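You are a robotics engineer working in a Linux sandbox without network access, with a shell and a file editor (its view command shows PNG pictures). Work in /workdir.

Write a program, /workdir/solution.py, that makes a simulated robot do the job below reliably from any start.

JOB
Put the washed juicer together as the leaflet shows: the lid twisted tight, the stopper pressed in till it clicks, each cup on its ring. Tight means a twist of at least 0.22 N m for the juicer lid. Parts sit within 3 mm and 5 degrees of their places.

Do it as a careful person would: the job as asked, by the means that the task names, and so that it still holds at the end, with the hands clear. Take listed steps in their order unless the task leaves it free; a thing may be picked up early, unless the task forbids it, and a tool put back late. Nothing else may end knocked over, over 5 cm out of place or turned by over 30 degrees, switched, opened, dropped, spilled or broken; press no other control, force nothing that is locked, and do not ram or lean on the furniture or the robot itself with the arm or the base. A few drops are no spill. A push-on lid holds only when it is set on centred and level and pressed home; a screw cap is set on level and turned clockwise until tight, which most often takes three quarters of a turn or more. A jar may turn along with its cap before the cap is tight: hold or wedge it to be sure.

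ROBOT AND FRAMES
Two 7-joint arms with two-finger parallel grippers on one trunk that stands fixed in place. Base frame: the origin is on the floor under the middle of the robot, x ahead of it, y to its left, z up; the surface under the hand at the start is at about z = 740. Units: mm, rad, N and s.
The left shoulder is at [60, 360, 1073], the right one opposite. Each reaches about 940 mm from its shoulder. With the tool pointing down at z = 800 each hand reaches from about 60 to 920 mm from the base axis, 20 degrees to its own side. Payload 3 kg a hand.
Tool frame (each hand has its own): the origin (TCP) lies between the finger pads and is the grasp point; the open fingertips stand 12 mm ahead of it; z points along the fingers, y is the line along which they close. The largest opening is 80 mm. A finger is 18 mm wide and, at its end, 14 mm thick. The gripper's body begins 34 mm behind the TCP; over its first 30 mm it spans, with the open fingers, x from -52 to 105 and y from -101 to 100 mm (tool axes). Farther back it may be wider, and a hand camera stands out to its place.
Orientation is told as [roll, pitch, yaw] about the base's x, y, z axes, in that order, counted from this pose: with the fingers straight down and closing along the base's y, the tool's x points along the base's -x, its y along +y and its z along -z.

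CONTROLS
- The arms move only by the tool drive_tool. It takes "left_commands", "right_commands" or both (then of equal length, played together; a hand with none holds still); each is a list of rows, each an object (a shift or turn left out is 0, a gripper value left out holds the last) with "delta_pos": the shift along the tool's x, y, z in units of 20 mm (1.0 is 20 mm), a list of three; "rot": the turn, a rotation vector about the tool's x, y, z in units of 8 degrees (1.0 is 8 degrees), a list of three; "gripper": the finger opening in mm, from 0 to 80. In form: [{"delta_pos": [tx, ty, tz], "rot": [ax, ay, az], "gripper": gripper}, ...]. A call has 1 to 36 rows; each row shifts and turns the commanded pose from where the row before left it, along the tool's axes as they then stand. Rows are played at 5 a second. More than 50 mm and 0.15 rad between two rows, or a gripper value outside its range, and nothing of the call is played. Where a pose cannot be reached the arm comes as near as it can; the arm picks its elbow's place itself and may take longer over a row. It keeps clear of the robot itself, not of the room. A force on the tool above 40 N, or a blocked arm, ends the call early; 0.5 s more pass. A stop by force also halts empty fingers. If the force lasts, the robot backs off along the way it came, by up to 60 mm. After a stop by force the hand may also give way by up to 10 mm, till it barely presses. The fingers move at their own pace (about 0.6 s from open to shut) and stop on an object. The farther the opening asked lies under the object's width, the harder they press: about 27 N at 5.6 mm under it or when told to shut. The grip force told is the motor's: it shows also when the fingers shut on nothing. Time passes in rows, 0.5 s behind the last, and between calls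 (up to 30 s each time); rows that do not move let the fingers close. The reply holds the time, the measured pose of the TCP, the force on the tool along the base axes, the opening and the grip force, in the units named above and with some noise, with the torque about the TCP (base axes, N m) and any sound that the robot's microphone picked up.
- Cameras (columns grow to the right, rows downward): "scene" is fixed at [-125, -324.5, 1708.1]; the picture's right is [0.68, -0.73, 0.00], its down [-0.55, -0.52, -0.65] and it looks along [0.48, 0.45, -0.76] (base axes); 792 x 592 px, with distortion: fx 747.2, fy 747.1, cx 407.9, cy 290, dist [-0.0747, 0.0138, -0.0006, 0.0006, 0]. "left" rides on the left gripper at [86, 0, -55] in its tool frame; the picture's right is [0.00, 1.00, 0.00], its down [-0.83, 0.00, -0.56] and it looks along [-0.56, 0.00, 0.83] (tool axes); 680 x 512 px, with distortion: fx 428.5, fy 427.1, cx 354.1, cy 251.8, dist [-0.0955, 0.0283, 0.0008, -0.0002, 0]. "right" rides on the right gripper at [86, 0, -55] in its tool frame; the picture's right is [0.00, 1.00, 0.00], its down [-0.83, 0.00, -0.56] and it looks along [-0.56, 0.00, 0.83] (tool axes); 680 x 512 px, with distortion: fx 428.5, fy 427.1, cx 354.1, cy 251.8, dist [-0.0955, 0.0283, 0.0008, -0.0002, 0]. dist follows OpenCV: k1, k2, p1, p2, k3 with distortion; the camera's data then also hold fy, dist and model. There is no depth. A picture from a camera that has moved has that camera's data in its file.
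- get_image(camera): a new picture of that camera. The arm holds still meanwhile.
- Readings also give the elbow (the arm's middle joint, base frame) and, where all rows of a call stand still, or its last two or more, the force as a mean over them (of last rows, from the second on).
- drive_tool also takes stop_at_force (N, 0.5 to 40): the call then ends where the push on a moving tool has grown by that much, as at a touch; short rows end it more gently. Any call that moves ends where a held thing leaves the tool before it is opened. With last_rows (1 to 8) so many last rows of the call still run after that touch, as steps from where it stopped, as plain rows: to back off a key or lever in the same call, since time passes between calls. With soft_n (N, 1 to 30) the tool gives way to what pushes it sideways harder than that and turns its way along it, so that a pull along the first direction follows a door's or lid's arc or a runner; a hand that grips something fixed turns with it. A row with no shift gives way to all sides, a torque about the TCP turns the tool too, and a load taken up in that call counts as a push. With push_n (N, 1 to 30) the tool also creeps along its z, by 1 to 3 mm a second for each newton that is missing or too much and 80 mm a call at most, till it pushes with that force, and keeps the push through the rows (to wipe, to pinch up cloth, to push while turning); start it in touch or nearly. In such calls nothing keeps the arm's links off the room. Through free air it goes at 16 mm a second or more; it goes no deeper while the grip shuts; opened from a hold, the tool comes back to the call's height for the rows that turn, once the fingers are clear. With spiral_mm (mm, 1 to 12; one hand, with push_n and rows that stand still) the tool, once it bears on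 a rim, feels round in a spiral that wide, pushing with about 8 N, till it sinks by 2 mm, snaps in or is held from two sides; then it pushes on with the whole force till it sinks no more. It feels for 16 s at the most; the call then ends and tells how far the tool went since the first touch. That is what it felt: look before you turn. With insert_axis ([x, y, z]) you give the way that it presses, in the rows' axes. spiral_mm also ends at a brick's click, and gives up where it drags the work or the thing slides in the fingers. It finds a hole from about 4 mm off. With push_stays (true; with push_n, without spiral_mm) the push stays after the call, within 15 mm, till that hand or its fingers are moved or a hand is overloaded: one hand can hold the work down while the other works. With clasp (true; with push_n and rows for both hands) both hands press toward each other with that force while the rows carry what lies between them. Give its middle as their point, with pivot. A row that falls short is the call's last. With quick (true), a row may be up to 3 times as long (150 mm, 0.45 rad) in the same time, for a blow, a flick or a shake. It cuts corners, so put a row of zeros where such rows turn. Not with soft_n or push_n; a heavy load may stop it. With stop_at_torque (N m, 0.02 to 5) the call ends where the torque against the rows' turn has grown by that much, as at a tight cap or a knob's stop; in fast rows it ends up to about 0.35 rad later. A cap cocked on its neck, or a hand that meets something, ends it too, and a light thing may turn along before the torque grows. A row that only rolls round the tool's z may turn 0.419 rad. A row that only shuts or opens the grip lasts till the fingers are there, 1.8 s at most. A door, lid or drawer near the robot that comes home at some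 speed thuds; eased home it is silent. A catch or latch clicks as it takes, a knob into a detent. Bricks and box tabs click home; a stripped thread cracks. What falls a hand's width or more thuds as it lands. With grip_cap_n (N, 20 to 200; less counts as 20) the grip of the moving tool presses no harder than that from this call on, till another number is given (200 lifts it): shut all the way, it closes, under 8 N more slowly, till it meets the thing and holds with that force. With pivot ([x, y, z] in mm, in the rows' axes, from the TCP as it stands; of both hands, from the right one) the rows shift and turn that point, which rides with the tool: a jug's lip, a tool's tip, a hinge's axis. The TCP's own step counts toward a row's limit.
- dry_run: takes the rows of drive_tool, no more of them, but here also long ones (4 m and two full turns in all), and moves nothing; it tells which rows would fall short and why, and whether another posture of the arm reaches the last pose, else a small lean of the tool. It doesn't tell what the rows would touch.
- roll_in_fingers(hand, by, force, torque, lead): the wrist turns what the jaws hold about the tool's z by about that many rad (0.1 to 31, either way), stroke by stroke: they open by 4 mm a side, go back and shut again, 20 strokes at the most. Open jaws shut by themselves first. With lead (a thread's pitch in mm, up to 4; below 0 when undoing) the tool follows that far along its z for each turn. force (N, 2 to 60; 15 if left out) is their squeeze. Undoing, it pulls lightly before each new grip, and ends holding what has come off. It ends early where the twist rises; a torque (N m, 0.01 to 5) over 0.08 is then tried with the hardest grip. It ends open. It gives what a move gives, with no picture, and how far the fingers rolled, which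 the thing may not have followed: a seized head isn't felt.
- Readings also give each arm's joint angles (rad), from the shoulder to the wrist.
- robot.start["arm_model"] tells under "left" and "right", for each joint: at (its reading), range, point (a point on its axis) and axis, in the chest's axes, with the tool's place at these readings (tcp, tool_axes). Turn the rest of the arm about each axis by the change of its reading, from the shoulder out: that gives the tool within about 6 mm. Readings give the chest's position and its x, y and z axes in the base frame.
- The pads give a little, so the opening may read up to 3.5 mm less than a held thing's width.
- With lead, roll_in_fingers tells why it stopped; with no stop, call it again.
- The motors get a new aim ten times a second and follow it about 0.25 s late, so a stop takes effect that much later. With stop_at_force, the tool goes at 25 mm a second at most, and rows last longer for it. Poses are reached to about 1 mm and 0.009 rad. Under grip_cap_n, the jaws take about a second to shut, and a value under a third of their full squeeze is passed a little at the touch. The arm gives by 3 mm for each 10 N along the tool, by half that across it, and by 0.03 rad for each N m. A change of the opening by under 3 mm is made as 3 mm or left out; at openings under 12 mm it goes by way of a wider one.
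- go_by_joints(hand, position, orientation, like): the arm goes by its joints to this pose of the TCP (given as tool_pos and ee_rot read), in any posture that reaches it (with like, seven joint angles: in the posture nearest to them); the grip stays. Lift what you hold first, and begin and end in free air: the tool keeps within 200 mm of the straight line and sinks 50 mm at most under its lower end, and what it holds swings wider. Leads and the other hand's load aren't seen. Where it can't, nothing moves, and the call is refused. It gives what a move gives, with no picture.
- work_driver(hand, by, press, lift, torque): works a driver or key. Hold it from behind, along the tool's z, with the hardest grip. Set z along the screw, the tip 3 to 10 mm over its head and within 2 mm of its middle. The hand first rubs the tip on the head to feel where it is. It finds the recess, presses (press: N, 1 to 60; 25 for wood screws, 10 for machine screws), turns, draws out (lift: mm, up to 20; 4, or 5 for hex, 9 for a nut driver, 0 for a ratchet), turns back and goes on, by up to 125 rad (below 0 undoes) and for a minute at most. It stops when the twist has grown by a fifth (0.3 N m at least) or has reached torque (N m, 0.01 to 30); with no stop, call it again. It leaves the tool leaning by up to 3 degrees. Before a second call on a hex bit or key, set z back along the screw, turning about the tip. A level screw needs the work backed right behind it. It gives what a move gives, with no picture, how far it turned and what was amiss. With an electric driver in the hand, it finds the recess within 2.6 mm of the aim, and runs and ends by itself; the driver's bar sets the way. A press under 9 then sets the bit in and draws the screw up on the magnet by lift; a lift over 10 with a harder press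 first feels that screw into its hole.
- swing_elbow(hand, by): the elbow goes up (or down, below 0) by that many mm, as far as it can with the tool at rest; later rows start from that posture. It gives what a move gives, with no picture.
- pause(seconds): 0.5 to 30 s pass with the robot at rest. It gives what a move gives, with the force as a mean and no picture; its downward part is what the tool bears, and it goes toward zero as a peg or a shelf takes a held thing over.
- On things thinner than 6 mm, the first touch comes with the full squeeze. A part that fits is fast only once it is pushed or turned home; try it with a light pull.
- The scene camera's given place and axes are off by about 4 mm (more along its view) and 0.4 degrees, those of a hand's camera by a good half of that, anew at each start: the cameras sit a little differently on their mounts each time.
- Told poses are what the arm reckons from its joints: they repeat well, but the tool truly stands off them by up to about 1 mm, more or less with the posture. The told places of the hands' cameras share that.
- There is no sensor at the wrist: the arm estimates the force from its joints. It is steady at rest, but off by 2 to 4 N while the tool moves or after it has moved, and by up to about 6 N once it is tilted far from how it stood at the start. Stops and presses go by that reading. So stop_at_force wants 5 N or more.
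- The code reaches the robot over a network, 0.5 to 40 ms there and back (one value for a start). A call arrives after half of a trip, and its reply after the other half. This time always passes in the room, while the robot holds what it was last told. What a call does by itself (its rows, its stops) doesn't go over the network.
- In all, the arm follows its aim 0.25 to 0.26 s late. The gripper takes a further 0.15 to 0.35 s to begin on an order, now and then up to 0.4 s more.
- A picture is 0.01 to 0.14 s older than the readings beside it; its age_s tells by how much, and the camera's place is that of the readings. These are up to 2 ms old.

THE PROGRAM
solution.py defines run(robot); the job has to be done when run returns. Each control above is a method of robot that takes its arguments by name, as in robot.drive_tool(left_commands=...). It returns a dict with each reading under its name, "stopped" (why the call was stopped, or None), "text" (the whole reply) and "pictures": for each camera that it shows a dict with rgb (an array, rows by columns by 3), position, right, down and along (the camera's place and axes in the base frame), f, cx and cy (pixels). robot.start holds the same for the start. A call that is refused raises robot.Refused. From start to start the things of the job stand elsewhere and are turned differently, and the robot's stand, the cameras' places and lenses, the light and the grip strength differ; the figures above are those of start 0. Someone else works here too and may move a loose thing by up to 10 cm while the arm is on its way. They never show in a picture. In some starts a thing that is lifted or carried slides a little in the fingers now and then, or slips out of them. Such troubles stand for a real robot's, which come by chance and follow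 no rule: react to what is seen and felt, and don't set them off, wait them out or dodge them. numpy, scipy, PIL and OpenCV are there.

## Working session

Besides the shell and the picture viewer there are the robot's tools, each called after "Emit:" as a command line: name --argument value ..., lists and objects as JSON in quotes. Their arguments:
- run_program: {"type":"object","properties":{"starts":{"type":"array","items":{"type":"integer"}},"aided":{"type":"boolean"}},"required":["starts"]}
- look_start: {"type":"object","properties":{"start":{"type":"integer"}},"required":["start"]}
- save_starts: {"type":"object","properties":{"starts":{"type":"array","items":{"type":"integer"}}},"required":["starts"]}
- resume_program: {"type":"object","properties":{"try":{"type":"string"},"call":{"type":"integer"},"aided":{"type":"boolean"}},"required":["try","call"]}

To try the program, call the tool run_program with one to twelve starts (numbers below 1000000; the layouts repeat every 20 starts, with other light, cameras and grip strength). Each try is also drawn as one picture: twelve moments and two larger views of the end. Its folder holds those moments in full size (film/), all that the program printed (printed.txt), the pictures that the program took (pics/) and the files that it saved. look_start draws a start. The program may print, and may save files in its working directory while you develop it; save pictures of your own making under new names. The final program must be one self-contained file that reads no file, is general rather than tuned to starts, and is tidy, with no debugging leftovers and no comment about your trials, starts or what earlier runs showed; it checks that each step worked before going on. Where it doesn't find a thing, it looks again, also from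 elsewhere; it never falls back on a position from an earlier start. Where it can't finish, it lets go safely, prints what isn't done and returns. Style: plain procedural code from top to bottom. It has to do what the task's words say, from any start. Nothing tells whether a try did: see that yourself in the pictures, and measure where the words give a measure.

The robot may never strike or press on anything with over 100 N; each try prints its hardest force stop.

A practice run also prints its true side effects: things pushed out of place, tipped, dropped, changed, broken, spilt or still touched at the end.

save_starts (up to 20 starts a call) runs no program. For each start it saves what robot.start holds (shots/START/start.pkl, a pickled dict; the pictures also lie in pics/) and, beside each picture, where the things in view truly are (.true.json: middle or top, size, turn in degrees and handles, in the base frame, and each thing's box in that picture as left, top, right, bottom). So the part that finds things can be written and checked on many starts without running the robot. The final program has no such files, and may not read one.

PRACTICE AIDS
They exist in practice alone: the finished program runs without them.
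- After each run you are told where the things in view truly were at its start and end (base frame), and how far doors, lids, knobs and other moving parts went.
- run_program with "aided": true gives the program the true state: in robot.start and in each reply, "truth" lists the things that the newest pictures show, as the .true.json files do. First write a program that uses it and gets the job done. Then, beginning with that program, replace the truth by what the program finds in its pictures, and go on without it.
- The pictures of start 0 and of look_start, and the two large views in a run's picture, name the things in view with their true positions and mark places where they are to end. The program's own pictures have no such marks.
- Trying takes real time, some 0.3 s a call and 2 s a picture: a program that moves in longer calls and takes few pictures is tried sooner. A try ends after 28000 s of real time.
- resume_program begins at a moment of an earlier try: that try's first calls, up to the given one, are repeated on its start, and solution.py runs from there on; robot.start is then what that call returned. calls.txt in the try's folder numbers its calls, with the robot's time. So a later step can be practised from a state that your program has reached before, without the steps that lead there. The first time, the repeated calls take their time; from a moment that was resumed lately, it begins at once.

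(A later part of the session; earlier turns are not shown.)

```bash
cd /workdir && cat src/e_*.py src/f_*.py
```

```text
# ---------------------------------------------------------------- arms

SIDE = {'left': 1, 'right': -1}
OTHER = {'left': 'right', 'right': 'left'}
PARKED = {hand: np.array([480, 360 * SIDE[hand], 1260, 0, 0, 0.0]) for hand in HANDS}
JOINT_LOW = np.array([-2.7, -1.6, -1.0, 0.2, -2.7, 0.12, -3.5])
JOINT_HIGH = np.array([2.7, 1.6, 1.0, 3.02, 2.7, 3.0, 1.93])


def posture(hand, poses):
    """Joint angles, wrist and elbow for poses of a hand, with the elbow up, and the arm's stretch."""
    side, axes = SIDE[hand], tool_axes(poses.reshape(-1, 6)).reshape(*poses.shape[:-1], 3, 3)
    shoulder, z = np.array([60, 360 * side, 1073.0]), axes[..., 2]
    upper, fore = np.hypot(316, 82.5), np.hypot(384, 82.5)

    def angle(a, b, about):
        return np.arctan2((np.cross(a, b) * about).sum(-1), (a * b).sum(-1))

    def swung(by):
        return np.sin(by)[..., None] * out + np.cos(by)[..., None] * UP

    flange = poses[..., :3] - 207 * z
    along = unit((flange - shoulder) * [1, 1, 0]) - 0.5 * UP
    for _ in range(8):
        offset = unit(along - (along * z).sum(-1, keepdims=True) * z)
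        wrist = flange - 88 * offset
        stretch, out = np.linalg.norm(wrist - shoulder, axis=-1), unit((wrist - shoulder) * [1, 1, 0])
        dip = np.arccos((wrist - shoulder)[..., 2] / stretch)
        rise = dip - np.arccos(np.clip((upper ** 2 + stretch ** 2 - fore ** 2) / (2 * upper * stretch), -1, 1))
        fall = dip + np.arccos(np.clip((fore ** 2 + stretch ** 2 - upper ** 2) / (2 * fore * stretch), -1, 1))
        fall += np.arctan2(82.5, 384)
        along = swung(fall)
    lean = rise - np.arctan2(82.5, 316)
    joints = np.stack([-side * np.arctan2(out[..., 1], out[..., 0]), lean, 0 * lean, fall - lean,
                       -side * angle(np.cross(UP, out), unit(np.cross(along, z)), along),
                       np.arccos(np.clip((along * z).sum(-1), -1, 1)),
                       wrap(np.pi / 4 - side * angle(offset, -axes[..., 0], z)) - np.pi / 4], -1)
    return joints, wrist, shoulder + upper * swung(rise), stretch


def strain(hand, poses):
    """A cost for poses that are near the end of the arm's range; infinite beyond it."""
    joints, _, _, stretch = posture(hand, poses)
    room = np.minimum(joints - JOINT_LOW, JOINT_HIGH - joints).min(-1)
    cost = 0.03 * np.maximum(stretch - 640, 0) ** 2 + 600 * np.maximum(0.35 - room, 0) ** 2
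    return np.where((room > 0) & (stretch < 712), cost, np.inf)


def unwound(hand, poses):
    """The same poses with the yaw counted within the range of the wrist."""
    poses = np.array(poses, float)
    middle = np.arctan2(poses[..., 1] - 360 * SIDE[hand], poses[..., 0] - 60) - SIDE[hand] * np.pi / 4
    poses[..., 5] = middle + wrap(poses[..., 5] - middle)
    return poses


def moved(pose, offset):
    return pose + np.append(offset, [0, 0, 0])


def pose_from(hand, tools):
    angles = Rotation.from_matrix(tools[..., :3, :3] @ TOOL_DOWN).as_euler('xyz')
    return unwound(hand, np.concatenate([tools[..., :3, 3], angles], -1))


def act(control, **arguments):
    reply = getattr(state['robot'], control)(**arguments)
    if 'left_tool_pos' in reply:
        state['readings'] = reply
        state['snapped'] |= 'heard: snap' in reply['text']
    return reply


def reading(hand, name):
    return state['readings'][hand + '_' + name]


def pose_of(hand):
    return unwound(hand, [*reading(hand, 'tool_pos'), *reading(hand, 'ee_rot')])


def between(a, b, step, turn):
    count = int(max(np.linalg.norm((b - a)[:3]) / step, np.linalg.norm((b - a)[3:]) / turn)) + 1
    return np.linspace(a, b, count + 1)


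def rows_through(hand, poses, step=40.0, turn=0.13):
    """Rows that lead from where the hand is through the poses, with a halt at each corner."""
    rows, last = [], pose_of(hand)
    for pose in poses:
        way = between(last, pose, step, turn)
        axes = tool_axes(way)
        rows += [{}] if rows else []
        for i in range(len(way) - 1):
            rows.append({'delta_pos': ((way[i + 1] - way[i])[:3] @ axes[i] / 20).tolist(),
                         'rot': (Rotation.from_matrix(axes[i].T @ axes[i + 1]).as_rotvec() / (8 * DEG)).tolist()})
        last = pose
    return rows


def move(hand, *poses, step=40.0, turn=0.13, **options):
    """Moves through the poses in straight lines; gives the last reply."""
    rows = rows_through(hand, poses, step, turn)
    for first in range(0, len(rows), 36):
        reply = act('drive_tool', **{hand + '_commands': rows[first:first + 36]}, **options)
        if reply['stopped'] or 'out of reach' in reply['text']:
            break
    return reply


def feel(hand, pose, step=5.0, force=6.0):
    """Moves slowly toward a pose till something is touched; gives the way that is left. As the force
    reading is noisy, a stop counts as a touch only if a second push gets no farther."""
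    left = np.inf
    for _ in range(5):
        stopped = move(hand, pose, step=step, stop_at_force=force)['stopped']
        before, left = left, np.linalg.norm((pose - pose_of(hand))[:3])
        if not stopped or left < 4.5 or before - left < 1.5:
            break
    check_hold(hand)
    return left


def nudge(hand, up):
    """Raises the aim of the hand, or lowers it; against something that gives a steady push."""
    return act('drive_tool', **{hand + '_commands': rows_through(hand, [moved(pose_of(hand), up * UP)], 15) + [{}]})


def check_hold(hand):
    """Makes sure that the load of a hand is still in it. A weak grip is read again after a while."""
    def empty():
        return reading(hand, 'grip_width') < 1.2 or reading(hand, 'finger_force') < 1.5

    if hand in held and empty() and act('pause', seconds=1.5) and empty():
        name, inside = held.pop(hand)
        state['lost'][name] = (tool_frame(pose_of(hand)) @ inside)[:3, 3]
        raise Trouble('the %s is not in the %s hand' % (name, hand))


def set_grip(hand, opening):
    if abs(reading(hand, 'grip_width') - opening) > 1:
        act('drive_tool', **{hand + '_commands': [{'gripper': float(opening)}]})


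def look(hand):
    picture = act('get_image', camera=hand)['pictures'][hand]
    return make_view(picture, hand, tool_frame(pose_of(hand)), reading(hand, 'grip_width'))


# ---------------------------------------------------------------- keeping clear

def hand_balls(opening):
    """Balls that enclose the hand, as rows of x, y, z and radius in the tool frame."""
    parts = [(x, side * (opening / 2 + y), z, r) for side in (1, -1) for out, z, y, r in
             ((6.5, 9, 7, 3), (3, 5, 7, 7), (3, -2, 7, 7), (3, -9, 8, 8), (3, -17, 11, 10), (3, -26, 14, 12)) for x in (-out, out)]
    parts += [(x, y, -46, 12) for x in (-10, 10) for y in np.linspace(-91, 91, 13)]
    parts += [(0, y, -78, 33) for y in np.linspace(-73, 73, 5)]
    parts += [(-38, 0, -60, 20), (86, -5, -66, 19), (86, 5, -66, 19), (55, 0, -82, 14), (0, -60, -127, 36),
              (0, 0, -135, 50), (0, 0, -175, 54), (0, 0, -207, 64)]
    return np.array(parts, float)


def balls(hand, poses, opening, load=None):
    """Centres and radii of balls that enclose the hand, its forearm and its load, a (name, place in the tool)."""
    parts = hand_balls(opening)
    if load:
        skin = SHAPES[load[0]]['skin']
        parts = np.vstack([parts, [(*point, 2) for point in carry(load[1], skin[::len(skin) // 90 + 1])]])
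    _, wrist, elbow, _ = posture(hand, poses)
    arm = wrist[:, None] + np.linspace(0, 1, 6)[:, None] * (elbow - wrist)[:, None]
    centres = poses[:, None, :3] + np.einsum('pij,bj->pbi', tool_axes(poses), parts[:, :3])
    return np.concatenate([centres, arm], 1), np.append(parts[:, 3], [64] * 6)


def clearance(hand, poses, opening, things, other, load=None):
    """For each pose: the room to the table, the other arm and each thing, and how far the hand
    sticks out of the area in which the things were found, beyond which there may be walls."""
    centres, radii = balls(hand, poses, opening, load)
    theirs, their_radii = balls(OTHER[hand], other[None], 80)
    mine, large = radii > 15, their_radii > 15
    apart = np.linalg.norm(centres[:, mine, None] - theirs[0, large], axis=-1) - radii[mine, None] - their_radii[large]
    room = [(centres[..., 2] - radii).min(1) - TABLE, apart.min((1, 2)) - 10]
    for name, place in things:
        points = local(place, centres)
        gaps = np.linalg.norm(points - SHAPES[name]['middle'], axis=-1) - SHAPES[name]['reach']
        near = gaps < radii + 30
        gaps[near] = gap(name, points[near])
        room.append((gaps - radii).min(1))
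    left, right, back = state['area']
    beyond = np.maximum.reduce([centres[..., 1] - left, right - centres[..., 1], centres[..., 0] - back]) + radii
    return np.stack(room, 1), np.maximum(beyond.max(1), 0)


def routes(hand, goal):
    """Clear ways to a pose, each up or down, across, and up or down, the best first. Those that come
    near the other arm or stick out of the work area are left till last."""
    start = pose_of(hand)
    around = (reading(hand, 'grip_width'), scene(), pose_of(OTHER[hand]), held.get(hand))
    ends, stuck_out = clearance(hand, np.array([start, goal]), *around)
    hubs = [(start + goal)[:2] / 2, [480, 200 * SIDE[hand]], [0.5 * min(start[0], goal[0]) + 180, (start + goal)[1] / 2]]
    choices, doubtful = [], []
    for z in [start[2], goal[2], *np.arange(min(start[2], goal[2], 980) + 20, 1200, 30)]:
        a, b = moved(start, (z - start[2]) * UP), moved(goal, (z - goal[2]) * UP)
        bends = [[a, np.append(hub, a[2:]), np.append(hub, last[2:]), last] for hub in hubs for last in (b, np.maximum(b, goal))]
        for way in [[a, b]] + bends:
            length = sum(np.linalg.norm((q - p)[:3]) for p, q in zip([start, *way], [*way, goal]))
            choices.append((length + 0.2 * abs(z - 1020) + 40 * len(way), way))
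    for _, way in sorted(choices, key=lambda choice: choice[0]):
        legs = [between(start, way[0], 15, 1), np.vstack([between(p, q, 15, 0.12) for p, q in zip(way, way[1:])]),
                between(way[-1], goal, 15, 1)]
        poses = np.vstack(legs)
        if not np.isfinite(strain(hand, poses[len(legs[0]):])).all() or abs(np.diff(posture(hand, poses)[0], axis=0)).max() > 0.6:
            continue
        room, beyond = clearance(hand, poses, *around)
        across = np.append(110, np.full(room.shape[1] - 1, 12))
        short = (np.repeat([np.minimum(ends[0], 2) - 1.5, across, np.minimum(ends[1], 2) - 1.5], list(map(len, legs)), 0) - room).max(0)
        doubt = max(short[1], beyond.max() - stuck_out.max() - 8)
        corners = [start, *way, goal]
        corners = [q for p, q in zip(corners, corners[1:]) if abs(q - p).max() > 1e-6] or [goal]
        if np.delete(short, 1).max() <= 0:
            if doubt <= 0:
                yield corners
            elif doubt < 60:
                doubtful.append((doubt, corners))
    yield from [corners for _, corners in sorted(doubtful, key=lambda entry: entry[0])]


def in_reach(hand, poses):
    rows = [row for row in rows_through(hand, poses, 150, 0.5) if row]
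    return 'fall short' not in state['robot'].dry_run(**{hand + '_commands': rows[:36]})['text']


def raise_elbow(hand):
    """The elbow wanders as the arm moves; far from the top it could meet a wall."""
    if np.linalg.norm(reading(hand, 'elbow') - posture(hand, pose_of(hand))[2]) > 60:
        act('swing_elbow', hand=hand, by=300)


def travel(hand, goal):
    """Takes a hand to a pose by a clear way."""
    goal = unwound(hand, goal)
    for _, way in zip(range(12), routes(hand, goal)):
        if in_reach(hand, way):
            for leg in [way[:-1], way[-1:]] if len(way) > 1 and way[-2][2] > goal[2] + 60 else [way]:
                raise_elbow(hand)
                stopped = move(hand, *leg)['stopped']
                check_hold(hand)
                if stopped or np.linalg.norm((pose_of(hand) - leg[-1])[:3]) > 12:
                    raise Trouble('the %s hand was stopped on its way' % hand)
            return raise_elbow(hand)
    raise Trouble('no clear way for the %s hand' % hand)


def park(hand):
    if abs(pose_of(hand) - PARKED[hand]).max() > 5:
        travel(hand, PARKED[hand])


# ---------------------------------------------------------------- choosing hands and grips

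def grip(*waists, pitch=0, play=13.0, shut=0.0):
    """How a part is held. A waist is (z, width, back, out): the fingers shut at the height z, where the
    part is so wide, on its axis or on a wall that is so far out, and the TCP stays back from that spot.
    The first waist and the pitch serve to seat the part, the others to pick it up when it has fallen.
    The fingers are told to shut to the opening given, and let go by opening by the play."""
    return dict(waists=waists, pitch=pitch, play=play, shut=shut)


GRIPS = {
    'bowl': grip((40, 3, 0, 48.25)),
    'seal': grip((8, 33.5, 10, 0), play=5.5, shut=32.5),
    'cage': grip((51.5, 4, 9, 43.4), (3.5, 4, 9, 43.4)),
    'strainer': grip((59.5, 3, 9, 37.8), (3, 49, 8, 0)),
    'auger': grip((66, 22, 6, 0), (68, 22, 7, 0)),
    'lid': grip((81, 49, 0, 0), play=18.0),
    'gate': grip((26.3, 27, 9, 0), (20, 27, 14.5, 0), (20, 27, 18, 0), (21, 10, 7, 0), (10, 27, 5, 0), pitch=-15),
    'stopper': grip((16.8, 22, 8.5, 0), (18.5, 22, 8.5, 0), (2.5, 11.6, 9, 0), pitch=-15, play=16.0),
    'hopper': grip((41.5, 3, 9, 42.9), (6, 58, 8, 0)),
    'pusher': grip((76, 28, 6, 0)),
    'pulp cup': grip((63, 59, 0, 0), (15, 55, 0, 0), pitch=55, play=17.0),
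    'juice cup': grip((63, 59, 0, 0), (15, 55, 0, 0), pitch=55, play=17.0),
}
WIDER = 21.0

# In the order of the leaflet: the part on which it sits, its x and z there, the height over its seat
# at which it is clear of everything, and the one at which it is about to enter a narrow fit.
SEATS = {
    'bowl': ('motor', 0, 95, 60, 14),
    'seal': ('motor', 0, 95.3, 65, 36),
    'cage': ('bowl', 0, 4, 75, 52),
    'strainer': ('bowl', 0, 4, 85, 22),
    'auger': ('motor', 0, 108, 85, 30),
    'lid': ('bowl', 0, 40, 75, 17),
    'gate': ('bowl', 82.5, 13, 50, 22),
    'stopper': ('bowl', -90, 18, 45, 16),
    'hopper': ('lid', 0, 83, 45, 17),
    'pusher': ('lid', 0, 52.5, 100, 50),
    'pulp cup': ('motor', 100, 6.3, 30, 4),
    'juice cup': ('motor', -100, 6.3, 30, 4),
}


def seat(name):
    base, x, z = SEATS[name][:3]
    return (where[base] if base in state['built'] else seat(base)) @ frame([x, 0, z])


def raised(name, place):
    """Whether a part at a place is off the table, and so on the juicer."""
    return carry(place, SHAPES[name]['skin'])[:, 2].min() > TABLE + 4


def scene_at(name):
    """The other things as they will stand when it is the turn of this part."""
    earlier = list(SEATS)[:list(SEATS).index(name)]
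    return [(other, seat(other) if other in earlier and other not in state['built'] else place) for other, place in scene(name)]


def way_for(purpose, name, pose):
    """The poses by which a hand comes to 'take' a part, to 'leave' it on the table or to 'seat' it.
    Cups slide in from the side, under the outlets."""
    if purpose == 'take':
        return [moved(pose, -75 * tool_axes(pose)[:, 2]), pose]
    high, low = [moved(pose, lift * UP) for lift in (SEATS[name][3:] if purpose == 'seat' else (45, 12))]
    if purpose == 'seat' and 'cup' in name:
        return [moved(high, 55 * heading(pose[5])), moved(low, 55 * heading(pose[5])), low, pose]
    return [high, low, pose]


def rate(purpose, hand, name, poses, width, things, least=1.5):
    """A cost for each pose: for strain, for lack of room, and for reaching across."""
    ways = np.array([[moved(way[0], 40 * UP), *way] for way in [way_for(purpose, name, pose) for pose in poses]])
    ways = np.concatenate([ways, (ways[:, 1:] + ways[:, :-1]) / 2], 1)
    opening = min(width + (WIDER if purpose == 'take' else GRIPS[name]['play']), 80)
    room, beyond = clearance(hand, ways.reshape(-1, 6), opening, things, PARKED[OTHER[hand]])
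    room, beyond = room.reshape(*ways.shape[:2], -1).min(1), beyond.reshape(ways.shape[:2]).max(1)
    weights = [0.3, 1] + [0.2 if other == name else 1 for other, _ in things]
    costs = strain(hand, ways).max(1) + np.maximum(16 - room, 0) ** 2 @ weights + 4 * beyond
    costs += 4 * wrap(poses[:, 5]) ** 2 + 0.002 * np.maximum(-SIDE[hand] * poses[:, 1], 0) ** 2
    return np.where(room.min(1) > least, costs, np.inf)


def holds(name, place, waist, spare):
    """The ways to hold a part by a waist with the hand above it, as rows of (pitch, side, turn), and the
    tool's places in the part's own frame. Spare holds serve only to move a part on the table."""
    z, _, back, out = waist
    pitches = [GRIPS[name]['pitch']] if not spare else range(-170, 171, 5) if tilt_of(place) > FALLEN else range(-40, 31, 10)
    turns = range(0, 360, 180 if name == 'gate' and not spare else 15)
    ways = np.array([(pitch, side, turn) for pitch in pitches for side in ((1, -1) if out else [0]) for turn in turns])
    tools = np.tile(np.eye(4), (len(ways), 1, 1))
    tools[:, :3, :3] = Rotation.from_euler('yz', ways[:, ::2] * DEG).as_matrix() @ TOOL_DOWN
    tools[:, :3, 3] = z * UP + out * ways[:, 1:2] * tools[:, :3, 1] - back * tools[:, :3, 2]
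    _, slope, lean = (place @ tools)[:, 2, :3].T
    fitting = (-lean > np.cos(62 * DEG)) & (abs(slope) < np.sin((8 if spare else 25) * DEG))
    return ways[fitting], tools[fitting]


def spare_costs(name, width, ways, tools):
    """Costs of spare holds: the fingers must shut on the waist alone, and it is best if the part can be
    stood up without the hand meeting the table."""
    parts = hand_balls(width + 2)
    centres = np.array([carry(tool, parts[:, :3]) for tool in tools])
    room, pitch = (centres[..., 2] - parts[:, 3]).min(1), abs(ways[:, 0])
    costs = np.where((room > 1.5) & (pitch <= 65), 0.3 * np.maximum(16 - room, 0) ** 2, 300 + 3 * pitch)
    return np.where((gap(name, centres) - parts[:, 3]).min(1) > -1.5, costs, np.inf)


def options(purpose, name, place, things, spare=False):
    """The cost and the best pose for each way to hold a part at a place, by (hand, waist, pitch, side, turn)."""
    period, x, found = SHAPES[name]['period'], SEATS[name][1], {}
    for waist in GRIPS[name]['waists'][:None if spare and tilt_of(place) > FALLEN else 1]:
        ways, tools = holds(name, place, waist, spare)
        for hand in HANDS if len(ways) else ():
            poses = pose_from(hand, place @ tools)
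            costs = rate(purpose, hand, name, poses, waist[1], things + [(name, place)], -1 if raised(name, place) else 1.5)
            if spare:
                costs += 100 * poses[:, 4] ** 2 + spare_costs(name, waist[1], ways, tools)
            if name == 'gate':
                costs += 200 * wrap(ways[:, 2] * DEG, np.pi / 2) ** 2
            if purpose == 'seat':
                best_yaw = yaw_of(place) + ((0 if x * GRIPS[name]['pitch'] > 0 else np.pi) if x else np.pi / 2)
                costs += 60 * wrap(poses[:, 5] - best_yaw, 2 * np.pi if x else np.pi) ** 2
            for (pitch, side, turn), cost, pose in zip(ways.tolist(), costs, poses):
                key = (hand, waist, pitch, side, turn % round(period / DEG) if period else 0)
                cost += 150 * state['failed'].count((name, key))
                if cost < found.get(key, (np.inf,))[0]:
                    found[key] = (cost, pose)
    return found


def cheapest(takes, seats=None):
    """The cheapest hold to take a part that, if seats are given, also serves to seat it; or None."""
    costs = {key: takes[key][0] + (seats[key][0] if seats else 0) for key in takes if seats is None or key in seats}
    return min(costs, key=costs.get) if costs else None


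def free_spots(name):
    """Places on the table, among the places where the things were found, the roomiest first."""
    hull = state['table']
    (x0, y0), (x1, y1) = hull.min(0), hull.max(0)
    spots = np.array([(x, y, TABLE) for x in np.arange(x0, x1, 25) for y in np.arange(y0, y1, 25)
                      if cv2.pointPolygonTest(hull, (float(x), float(y)), False) > 0])
    room = [gap(other, local(place, spots + 3 * UP)) for other, place in scene(name)]
    room = np.min(room + [np.linalg.norm(spots - spot, axis=1) - 20 for spot in state['blocked']], 0) - SHAPES[name]['radius']
    rank = np.minimum(room, 70) - 0.03 * np.linalg.norm(spots[:, :2] - [450, 0], axis=1)
    return [spots[k] for k in np.argsort(-rank) if room[k] > 20]


def plans_to_leave(hand, stance):
    """Plans to leave the load of a hand on the table in a stance, each as (cost, place, pose).
    From where it is left standing, it has to be able to go on to its seat."""
    name, inside = held[hand]
    later, plans = scene_at(name), []
    seats = options('seat', name, seat(name), later)
    for spot in free_spots(name)[:160:2]:
        places = np.array([upright(spot, yaw) @ stance for yaw in np.arange(0, 360, 15) * DEG])
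        poses = pose_from(hand, places @ np.linalg.inv(inside))
        costs = rate('leave', hand, name, poses, reading(hand, 'grip_width'), scene(), 0.5)
        for k in np.argsort(costs)[:12:3] if SHAPES[name]['period'] else [costs.argmin()]:
            if costs[k] < np.inf and tilt_of(stance) > FALLEN:
                plans.append((costs[k], places[k], poses[k]))
            elif costs[k] < np.inf:
                takes = options('take', name, places[k], later)
                key = cheapest(takes, seats)
                plans += [(costs[k] + takes[key][0] + seats[key][0], places[k], poses[k])] if key else []
        if len(plans) > 11:
            break
    return plans


def plan_to_leave(hand):
    """A place on the table for the load of a hand, and the pose to leave it there: standing if that can
    be done, else lying, and turned as far toward standing as the hand can lean."""
    name, inside = held[hand]
    pitch = np.arctan2(inside[0, 2], -inside[2, 2])
    leans = [np.sign(pitch) * lean * DEG for lean in (55, 45, 35, 0) if abs(pitch) > (lean + 69) * DEG]
    stances = [np.eye(4)] * int(abs(pitch) < 72 * DEG)
    stances += [laid_down(name, tool_axes([0, 0, 0, 0, lean, 0]) @ inside[:3, :3]) for lean in leans]
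    for stance in stances:
        plans = plans_to_leave(hand, stance)
        if plans:
            return min(plans, key=lambda plan: plan[0])[1:]
    raise Trouble('no room on the table for the ' + name)
```

```bash
cd /workdir && cat src/g_*.py
```

```text
# ---------------------------------------------------------------- looking round

# Where the left hand looks from, as x, y, pitch and yaw in degrees; the right hand mirrors it.
STATIONS = [(560, 330, 0, 70), (640, 340, 0, 0), (640, 340, 22, 0), (450, 340, 28, 0),
            (450, 120, 28, 0), (640, 120, 22, 0), (640, 120, 0, 0), (560, 260, 0, -90)]
LOOK_HEIGHT = 1085
LOW, HIGH = np.array([230, -480]), np.array([1000, 740])
SURE, SEEN = 0.42, 0.25


def look_from(hand, pose):
    park(OTHER[hand])
    set_grip(hand, 80)
    travel(hand, pose)
    return look(hand)


def sweep():
    """Pictures of the whole table."""
    views = []
    for hand in HANDS:
        poses = np.array([[x, SIDE[hand] * y, LOOK_HEIGHT, 0, pitch * DEG, SIDE[hand] * yaw * DEG] for x, y, pitch, yaw in STATIONS])
        room = clearance(hand, poses, 80, scene(), PARKED[OTHER[hand]])[0].min(1)
        views += [look_from(hand, pose) for pose in poses[room > 20]]
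    return views


def views_of(point, heights, number=3):
    """Pictures of a point from several sides, each from the least of the heights over it that is safe."""
    stations = {hand: [] for hand in HANDS}
    for hand in HANDS:
        for yaw in np.arange(-135, 136, 45) * DEG:
            poses = unwound(hand, [[*point + high * UP - ahead * (high + 40) * heading(yaw), 0, pitch * DEG, yaw]
                                   for pitch, ahead in ((-10, 0.6), (0, 0.4), (22, 0.08)) for high in heights])
            room, beyond = clearance(hand, poses, 80, scene(), PARKED[OTHER[hand]])
            costs = strain(hand, poses) + 0.3 * (poses[:, 2] - point[2]) + 10 * yaw ** 2 - 0.05 * SIDE[hand] * point[1]
            costs = np.where((room.min(1) > 25) & (beyond == 0), np.minimum(costs, 900), 999)
            stations[hand].append((costs.min(), yaw, poses[costs.argmin()]))
        stations[hand] = sorted(stations[hand], key=lambda station: station[0])[:number]
    hand = min(HANDS, key=lambda hand: sum(station[0] for station in stations[hand]))
    return [look_from(hand, pose) for cost, _, pose in sorted(stations[hand], key=lambda station: station[1]) if cost < 900]


def better(*findings):
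    """The best of some findings, each a (quality, place)."""
    return max(findings, key=lambda finding: finding[0])


def best_fit(views, name, place, spreads, pivot=None):
    """Fits a thing within each spread in turn; a later, wider one has to fit clearly better.
    Gives how well the views bear the thing out, and its place."""
    best = (-1.0, place)
    for spread in spreads:
        result = fit(views, [(name, place)], surroundings(name), spread, pivot)
        if merit(result) > best[0] + 0.1:
            best = (merit(result), result['motion'] @ place)
    return best


def surroundings(*without):
    """All things but the named ones, with those in the hands."""
    loads = [(name, tool_frame(pose_of(hand)) @ inside) for hand, (name, inside) in held.items() if name not in without]
    return scene(*without) + loads


def on_seat(name, ideal, views):
    """Looks for a part on its seat, where it may be cocked."""
    turn = 2.0 * bool(SHAPES[name]['period'])
    spreads = [freedom([1.2, 1.2, 0.7], [0.5, 0.5, turn]), freedom([4, 4, 5], [5, 5, 2 * turn])]
    return best_fit(views, name, ideal, spreads, carry(ideal, SHAPES[name]['middle']))


def anyhow(views, name, low, high):
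    """Looks for a part that stands or lies on the table between two corners."""
    return better(search(views, name, low, high), search_fallen(views, name, odd_spots(views, name, low, high)))


def find(name):
    """Looks for a lost part: on its seat if it was lost there, on the table close by, then all over."""
    near, goal, views, best = state['lost'][name], seat(name), [], (0.0, None)
    if near[2] > TABLE + 4 and np.linalg.norm((near - goal[:3, 3])[:2]) < 60:
        seen = views_of(goal[:3, 3], (130, 180, 230))
        best = better(best, on_seat(name, goal, seen), on_seat(name, frame(12 * UP) @ goal, seen))
    if best[0] < SURE:
        views = views_of(np.append(near[:2], TABLE), (200, 270, 345))
        best = better(best, anyhow(views, name, near[:2] - 170, near[:2] + 170))
    if best[0] < SURE:
        best = better(best, anyhow(views + sweep(), name, LOW, HIGH))
    if best[0] > 0 and not raised(name, best[1]) and (tilt_of(best[1]) > FALLEN or best[0] < SURE or name == 'gate'):
        where[name] = best[1]
        spot = np.append(carry(best[1], SHAPES[name]['middle'])[:2], TABLE)
        views = views_of(spot, SHAPES[name]['reach'] + np.array([80, 120, 170, 230]))
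        del where[name]
        best = better(search(views, name, spot[:2] - 25, spot[:2] + 25), search_fallen(views, name, [spot]))
    if best[0] < SEEN:
        raise Trouble('the %s is not to be seen' % name)
    where[name] = best[1]
    del state['lost'][name]


def lose(name):
    state['lost'][name] = carry(where.pop(name), SHAPES[name]['middle'] * [1, 1, 0])


def note_area():
    """Notes how far the things reach to the left, to the right and to the back: so far there is no wall."""
    skin = np.vstack([carry(place, SHAPES[name]['skin']) for name, place in scene()])
    state['area'] = (max(skin[:, 1].max() + 25, 470), min(skin[:, 1].min() - 25, -470), skin[:, 0].max() + 25)
    state['table'] = cv2.convexHull(np.array([place[:2, 3] for _, place in scene()], np.float32))[:, 0]


def survey():
    """Finds all things, and from them the true places of the cameras and the room there is to work in."""
    views, doubtful = sweep(), []
    for name in list(SHAPES)[:-1]:
        quality, place = search(views, name, LOW, HIGH, 3.0 if name in ('motor', 'leaflet') else 1.5)
        if name == 'motor':
            if quality < SEEN:
                raise Trouble('the motor is not to be seen')
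            ways_round = [place, place @ upright([0, 0, 0], np.pi)]
            results = [fit(views, [(name, place)], [], on_table(name)) for place in ways_round]
            k = np.argmax([merit(result) for result in results])
            where[name] = results[k]['motion'] @ ways_round[k]
            calibrate(views, [name])
        elif quality > SEEN or name in SEATS:
            where[name] = place
        if name in SEATS and quality < SURE:
            doubtful.append(name)
    for _ in range(2):
        calibrate(views, [name for name in where if name != 'leaflet' and name not in doubtful])
    for name in doubtful:
        lose(name)
    note_area()
    for name in doubtful:
        find(name)
    note_area()


def see_load(hand, view):
    """Measures how a part sits in the fingers."""
    name, inside = held[hand]
    turn, axes = bool(SHAPES[name]['period']), upright([0, 0, 0], pose_of(hand)[5])[:3, :3]
    along = 2.5 if GRIPS[name]['waists'][0][3] and not turn else 1.2
    spreads = [freedom([along, 0.8, 0.8], [0.7, 0.7, 3 * turn], axes), freedom([4, 1.5, 5], [4, 8, 8 * turn], axes)]
    quality, place = best_fit([view], name, view['tool'] @ inside, spreads, view['tool'][:3, 3])
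    if quality > SEEN:
        held[hand] = (name, np.linalg.inv(view['tool']) @ place)


def see_seat(name, view):
    """Measures where the seat of a part is."""
    base = SEATS[name][0]
    old, turn = where[base], 2.0 if base == 'bowl' else 0.2 if base == 'motor' else 0
    quality, place = best_fit([view], base, old, [freedom([1, 1, 0.5], [0, 0, turn]), freedom([4, 4, 0.5], [0, 0, 2 * turn])])
    if quality > SEEN:
        where[base] = upright([*place[:2, 3], old[2, 3]], yaw_of(place))
    return seat(name)
```

```bash
cd /workdir && cat src/h_*.py
```

```text
# ---------------------------------------------------------------- taking and putting

def settle(hand, pose):
    """Makes a short move to a pose, and a second one if the arm has stuck short of it."""
    for _ in range(2):
        if np.linalg.norm((pose - pose_of(hand))[:3]) > 0.35 or abs(pose - pose_of(hand))[3:].max() > 0.008:
            move(hand, pose, step=15)
    check_hold(hand)


def centre_on(hand, name, pose):
    """Looks at a part that is to be taken, and moves the pose for that with it."""
    old = where[name]
    spreads = [leeway(name, old, 2.0, 2.0), leeway(name, old, 5.0, 8.0)]
    quality, place = best_fit([look(hand)], name, old, spreads, carry(old, SHAPES[name]['middle']))
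    if quality < SEEN or np.linalg.norm((place - old)[:3, 3]) > 10:
        lose(name)
        raise Trouble('the %s is not where it was' % name)
    if tilt_of(old) < 2 * DEG:
        place[2, 3] = old[2, 3]
    where[name] = place
    return pose_from(hand, place @ np.linalg.inv(old) @ tool_frame(pose))


def reach_for(name, hand, pose, width):
    """Brings the open fingers round a part; gives the pose in which they are to shut."""
    park(OTHER[hand])
    set_grip(hand, min(width + WIDER, 80))
    travel(hand, way_for('take', name, pose)[0])
    pose = centre_on(hand, name, pose)
    move(hand, moved(pose, -45 * tool_axes(pose)[:, 2]), step=15, stop_at_force=10)
    if feel(hand, pose) > 4.5:
        raise Trouble('something is in the way to the ' + name)
    return centre_on(hand, name, pose)


def take(name, key, pose):
    """Takes a part by a hold, and lifts it clear."""
    (hand, (_, width, _, on_wall)), hold = key[:2], GRIPS[name]
    state['failed'].append((name, key))
    pose = reach_for(name, hand, pose, width)
    settle(hand, pose)
    act('drive_tool', **{hand + '_commands': [{'gripper': width + 6}, {'gripper': hold['shut']}, {}]})
    found = reading(hand, 'grip_width')
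    if not on_wall and not hold['shut'] and all(abs(found + 1 - waist[1]) > 2.8 for waist in hold['waists']):
        set_grip(hand, min(width + WIDER, 80))
        lose(name)
        raise Trouble('the %s is not as wide as it should be' % name)
    place = where.pop(name)
    if name == 'gate' and tilt_of(place) < FALLEN:
        place = place @ upright([0, 0, 0], wrap(pose[5] + (found < 16) * np.pi / 2 - yaw_of(place), np.pi))
    held[hand] = (name, np.linalg.inv(tool_frame(pose_of(hand))) @ place)
    check_hold(hand)
    state['failed'].pop()
    move(hand, *way_for('seat', name, pose)[-2::-1] if raised(name, place) else [moved(pose, 30 * UP)], step=12)
    check_hold(hand)


def aim(hand, place, pose):
    """The pose, near the given one, in which the hand holds its load upright at a place."""
    name, inside = held[hand]
    yaw, period = yaw_of(tool_frame(pose) @ inside), SHAPES[name]['period']
    yaw += wrap(yaw_of(place) - yaw, period) if period else 0
    return pose_from(hand, upright(place[:3, 3], yaw) @ np.linalg.inv(inside))


def back_off(hand, way):
    """Goes back along a way."""
    offset = (pose_of(hand) - way[-1]) * [1, 1, 0, 1, 1, 1]
    move(hand, *[pose + offset for pose in way[-3::-1]], step=15, stop_at_force=12)


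def let_go(hand, way):
    """Opens the fingers and backs off along the way by which the load came."""
    name, inside = held.pop(hand)
    where[name] = tool_frame(pose_of(hand)) @ inside
    set_grip(hand, min(reading(hand, 'grip_width') + GRIPS[name]['play'], 80))
    back_off(hand, way)


def set_aside(hand):
    """Puts the load of a hand down on the table."""
    name = held[hand][0]
    place, pose = plan_to_leave(hand)
    standing = tilt_of(place) < FALLEN
    travel(hand, way_for('leave', name, pose)[0])
    if standing:
        see_load(hand, look(hand))
        pose = aim(hand, place, pose)
    way = way_for('leave', name, pose)
    settle(hand, way[0])
    move(hand, way[1], step=15, stop_at_force=10)
    if feel(hand, moved(pose, -8 * UP), step=2.5) > 14:
        state['blocked'].append(place[:3, 3])
        raise Trouble('something is in the way on the table')
    let_go(hand, way)
    if standing:
        where[name] = upright([*where[name][:2, 3], TABLE], yaw_of(where[name]))
        centre_on(hand, name, pose)
    else:
        lose(name)
        find(name)


def spare_take(name, things):
    """The cost, hold and pose of the easiest way to take a part from among the things."""
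    takes = options('take', name, where[name], things, spare=True)
    key = cheapest(takes)
    return (takes[key][0], key, takes[key][1]) if key else (np.inf, None, None)


def move_on_table(name):
    _, key, pose = spare_take(name, scene(name))
    if not key:
        raise Trouble('no hand can get at the ' + name)
    take(name, key, pose)
    set_aside(key[0])


def fetch(name):
    """Takes a part so that it can go on its seat, after moving it on the table if it is hard to get at.
    Gives the hand and its pose for the seat."""
    for tries in range(4):
        takes, seats = options('take', name, where[name], scene(name)), options('seat', name, seat(name), scene(name))
        key = cheapest(takes, seats)
        if key and (tries or takes[key][0] < 180 or takes[key][0] < spare_take(name, scene(name))[0] + 180):
            take(name, key, takes[key][1])
            return key[0], seats[key][1]
        move_on_table(name)
    raise Trouble('no hand can bring the %s to its seat' % name)


def line_up(hand, name, pose):
    """Sees the load and its seat in one picture; gives the pose that brings them together."""
    view = look(hand)
    see_load(hand, view)
    return aim(hand, see_seat(name, view), pose)


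def height_of_load(hand):
    name, inside = held[hand]
    return (tool_frame(pose_of(hand)) @ inside)[2, 3] - seat(name)[2, 3]


def turn_in_auger(hand):
    """Turns the auger under a light push till it drops on to the hexagon of the shaft."""
    for _ in range(24):
        if height_of_load(hand) < 8:
            return
        act('drive_tool', **{hand + '_commands': [{'rot': [0, 0, 1 / 6]}] * 3}, push_n=5)
        check_hold(hand)


def lower(hand, name, way):
    """Lets the load down on to its seat; where it catches, lifts it and tries a little to one side.
    Gives the way by which it went."""
    settle(hand, way[0])
    for step in way[1:-1]:
        if feel(hand, step) > 4.5:
            raise Trouble('something is in the way of the ' + name)
    pose = way[-1]
    for attempt in range(7):
        way = way_for('seat', name, line_up(hand, name, pose))
        aside = 0.9 * heading(pose[5] + attempt * np.pi / 2) * (attempt > 1)
        pose = moved(way[-1], aside)
        settle(hand, moved(way[-2], aside))
        for lift in np.arange(way[-2][2] - pose[2] - 8, 0, -16):
            if feel(hand, moved(pose, lift * UP), step=2.5) > 2:
                break
        else:
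            feel(hand, moved(pose, -3 * UP), step=2.5)
        if name == 'auger' and 8 < height_of_load(hand) < 17:
            turn_in_auger(hand)
            pose = np.append(pose[:3], pose_of(hand)[3:])
            feel(hand, moved(pose, -3 * UP), step=2.5)
        if height_of_load(hand) < (6.5 if name == 'lid' else 3):
            return way_for('seat', name, pose)
        move(hand, moved(pose_of(hand), (way[-2] - pose_of(hand))[2] * UP), step=10)
        check_hold(hand)
    raise Trouble('the %s does not go on to its seat' % name)


def twist(hand, last_yaw):
    """Turns the lid that a hand grips clockwise, at most to a yaw; tells whether it is tight then.
    The torque reading is noisy, so it has to stay well over what is asked."""
    torques = []
    for _ in range(80):
        left = pose_of(hand)[5] - last_yaw
        if left < 6 * DEG:
            return False
        if len(torques) > 9 or not torques:
            rows = [{'rot': [0, 0, 0.42]}] * min(int(left / (3.4 * DEG)), 16)
            torques = [0.0] if act('drive_tool', **{hand + '_commands': rows}, push_n=5, stop_at_torque=0.4)['stopped'] else []
        else:
            act('drive_tool', **{hand + '_commands': [{'rot': [0, 0, 0.1]}, {}, {}]})
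            torques.append(reading(hand, 'wrist_torque')[2])
            if torques[-1] > 0.75 or np.mean(torques[-2:]) > 0.6 or sum(torques[-6:]) > 6 * 0.48:
                return True
    return False


def stroke_of(hand):
    """A cost, and the poses at the two ends of the longest turn that a hand can give the lid."""
    z, width = GRIPS['lid']['waists'][0][:2]
    poses = unwound(hand, [[*where['lid'][:3, 3] + z * UP, 0, 0, yaw] for yaw in np.arange(0, 360, 10) * DEG])
    poses = poses[np.argsort(poses[:, 5])]
    room, beyond = clearance(hand, poses, width + WIDER, scene('lid'), PARKED[OTHER[hand]])
    costs = np.where((room.min(1) > 12) & (beyond == 0), strain(hand, poses), np.inf)
    free = np.nonzero(costs < costs.min() + 5)[0]
    stroke = poses[max(np.split(free, np.nonzero(np.diff(free) > 1)[0] + 1), key=len)]
    if len(stroke) < 3:
        return np.inf, None, None
    return costs.min() + 5 * max(22 - len(stroke), 0), stroke[-1], stroke[0]


def tighten_lid():
    """Screws the lid down, stroke by stroke. The bowl turns along to the side of its notch; once the
    lid is tight, both are turned back to the middle."""
    hand, width = min(HANDS, key=lambda hand: stroke_of(hand)[0]), GRIPS['lid']['waists'][0][1]
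    cost, first, last = stroke_of(hand)
    if cost == np.inf:
        raise Trouble('no room to turn the lid')
    pose, tight = reach_for('lid', hand, first, width), False
    for _ in range(8):
        settle(hand, pose)
        set_grip(hand, 0)
        tight = twist(hand, last[5])
        end = pose_of(hand)
        move(hand, end + [0, 0, 0, 0, 0, (4.5 if tight else 1) * DEG], turn=0.03)
        set_grip(hand, width + WIDER)
        if tight:
            break
        pose[:3] = end[:3]
        move(hand, pose, turn=0.4)
    move(hand, moved(pose_of(hand), 75 * UP), step=15, stop_at_force=12)
    where['lid'][2, 3] = seat('lid')[2, 3]
    if not tight:
        raise Trouble('the lid does not get tight')
    check_seated(hand, 'lid')


def resting(name):
    """Where a part comes to rest on its seat: the lid is higher till it is screwed down."""
    return frame(4 * UP * (name == 'lid' and name not in state['built'])) @ seat(name)


def sits(name):
    """Whether a part is on its seat. The seal only has to be on its shaft, as it is pressed down later."""
    place, ideal, period = where[name], resting(name), SHAPES[name]['period']
    off = np.linalg.norm((place - ideal)[:3, 3] * [1, 1, 0.1 if name == 'seal' else 1])
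    turn = wrap(yaw_of(place) - yaw_of(ideal), period) if period else 0
    if off > (2.3 if 'cup' in name else 3) or max(tilt_of(place), abs(turn)) > 5 * DEG:
        return False
    where[name] = upright([*place[:2, 3], ideal[2, 3]], yaw_of(place))
    return True


def check_seated(hand, name):
    """Looks at a part that has been let go, and notes where it sits."""
    view = look(hand)
    see_seat(name, view)
    quality, where[name] = on_seat(name, resting(name), [view])
    if quality < SEEN:
        lose(name)
    if quality < SEEN or not sits(name):
        raise Trouble('the %s does not sit right' % name)


def touch_top(hand, name, pose):
    """Comes down with the fingertips on to a part that is on its seat; gives how high its top is felt."""
    axes = tool_axes(pose)
    edge = 12 * axes[:, 2] - 9 * np.sign(round(axes[2, 0], 1)) * axes[:, 0]
    pose = np.append(where[name][:3, 3] + SHAPES[name]['height'] * UP - edge, pose[3:])
    travel(hand, moved(pose, 25 * UP))
    settle(hand, moved(pose, 12 * UP))
    feel(hand, moved(pose, -4 * UP), step=2.5)
    return (pose_of(hand) - pose)[2]


def press_seal():
    """Pushes the seal down its shaft, which stands between the fingers."""
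    where['seal'] = seat('seal')
    seats = options('seat', 'seal', where['seal'], scene('seal'))
    if not seats:
        raise Trouble('no hand can get at the seal')
    key = min(seats, key=lambda key: seats[key][0] + np.linalg.norm((pose_of(key[0]) - seats[key][1])[:3]))
    hand = key[0]
    park(OTHER[hand])
    set_grip(hand, 21)
    touch_top(hand, 'seal', seats[key][1])
    nudge(hand, -3)
    high = pose_of(hand)[2] - 12 - where['seal'][2, 3] - SHAPES['seal']['height']
    nudge(hand, 60)
    if high > 3:
        raise Trouble('the seal does not go down')


def press_stopper():
    """Presses the stopper till it snaps in, while the other hand holds the far side of the bowl down."""
    presser = 'left' if where['stopper'][1, 3] > where['gate'][1, 3] else 'right'
    holder = OTHER[presser]
    park(holder)
    for hand, name in ((presser, 'stopper'), (holder, 'gate')):
        inward = (where['bowl'] - where[name])[:2, 3]
        pose = unwound(hand, [*where[name][:3, 3], 0, -15 * DEG, np.arctan2(inward[1], inward[0])])
        set_grip(hand, 0)
        if abs(touch_top(hand, name, pose)) > 4:
            raise Trouble('the top of the %s is not felt where it should be' % name)
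    nudge(holder, -1)
    depth = 0
    while not state['snapped'] and depth < 16 and reading(presser, 'ft_force')[2] < 34:
        nudge(presser, -1.5)
        depth += 1.5
    nudge(presser, depth + 25)
    nudge(holder, 25)
    if not state['snapped']:
        raise Trouble('the stopper does not click')


def put_on(name):
    state['snapped'] = False
    if not sits(name):
        hand, pose = fetch(name)
        travel(hand, way_for('seat', name, pose)[0])
        way = way_for('seat', name, line_up(hand, name, pose))
        try:
            way = lower(hand, name, way)
        except Trouble:
            back_off(hand, way)
            raise
        let_go(hand, way)
        check_seated(hand, name)
    state['built'].append(name)


def make_room(name):
    """Moves a part out from where the juicer, as it grows, would shut it in."""
    then = spare_take(name, scene_at(name))[0]
    if then > 200 and spare_take(name, scene(name))[0] < then - 200:
        move_on_table(name)


def empty_hands():
    for hand in HANDS:
        if pose_of(hand)[2] < 1100:
            move(hand, moved(pose_of(hand), 60 * UP), step=15, stop_at_force=12)
            check_hold(hand)
    for hand in list(held):
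        set_aside(hand)


def recover():
    """Gets the hands up and empty, and finds what has gone missing."""
    empty_hands()
    for name in list(state['lost']):
        find(name)


def persist(step, *arguments):
    """Does a step, and after a mishap does it again; tells whether it worked."""
    for attempt in range(8):
        try:
            if attempt:
                recover()
            step(*arguments)
            return True
        except (Trouble, state['robot'].Refused) as trouble:
            print('Trouble:', trouble)
    return False


def run(robot):
    state.update(robot=robot, readings=robot.start, area=(470, -470, 900), built=['motor'], failed=[], blocked=[], lost={}, snapped=False)
    after = {'seal': press_seal, 'lid': tighten_lid, 'stopper': press_stopper}
    steps = [(survey,)] + [(make_room, name) for name in SEATS]
    for name in SEATS:
        steps += [(put_on, name)] + ([(after[name],)] if name in after else [])
    done = all(persist(*step) for step in steps)
    state['lost'].clear()
    if held:
        persist(empty_hands)
    for hand in HANDS:
        persist(park, hand)
    print('The juicer is put together.' if done else 'Not done: ' + ', '.join(name for name in SEATS if name not in state['built']))
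```

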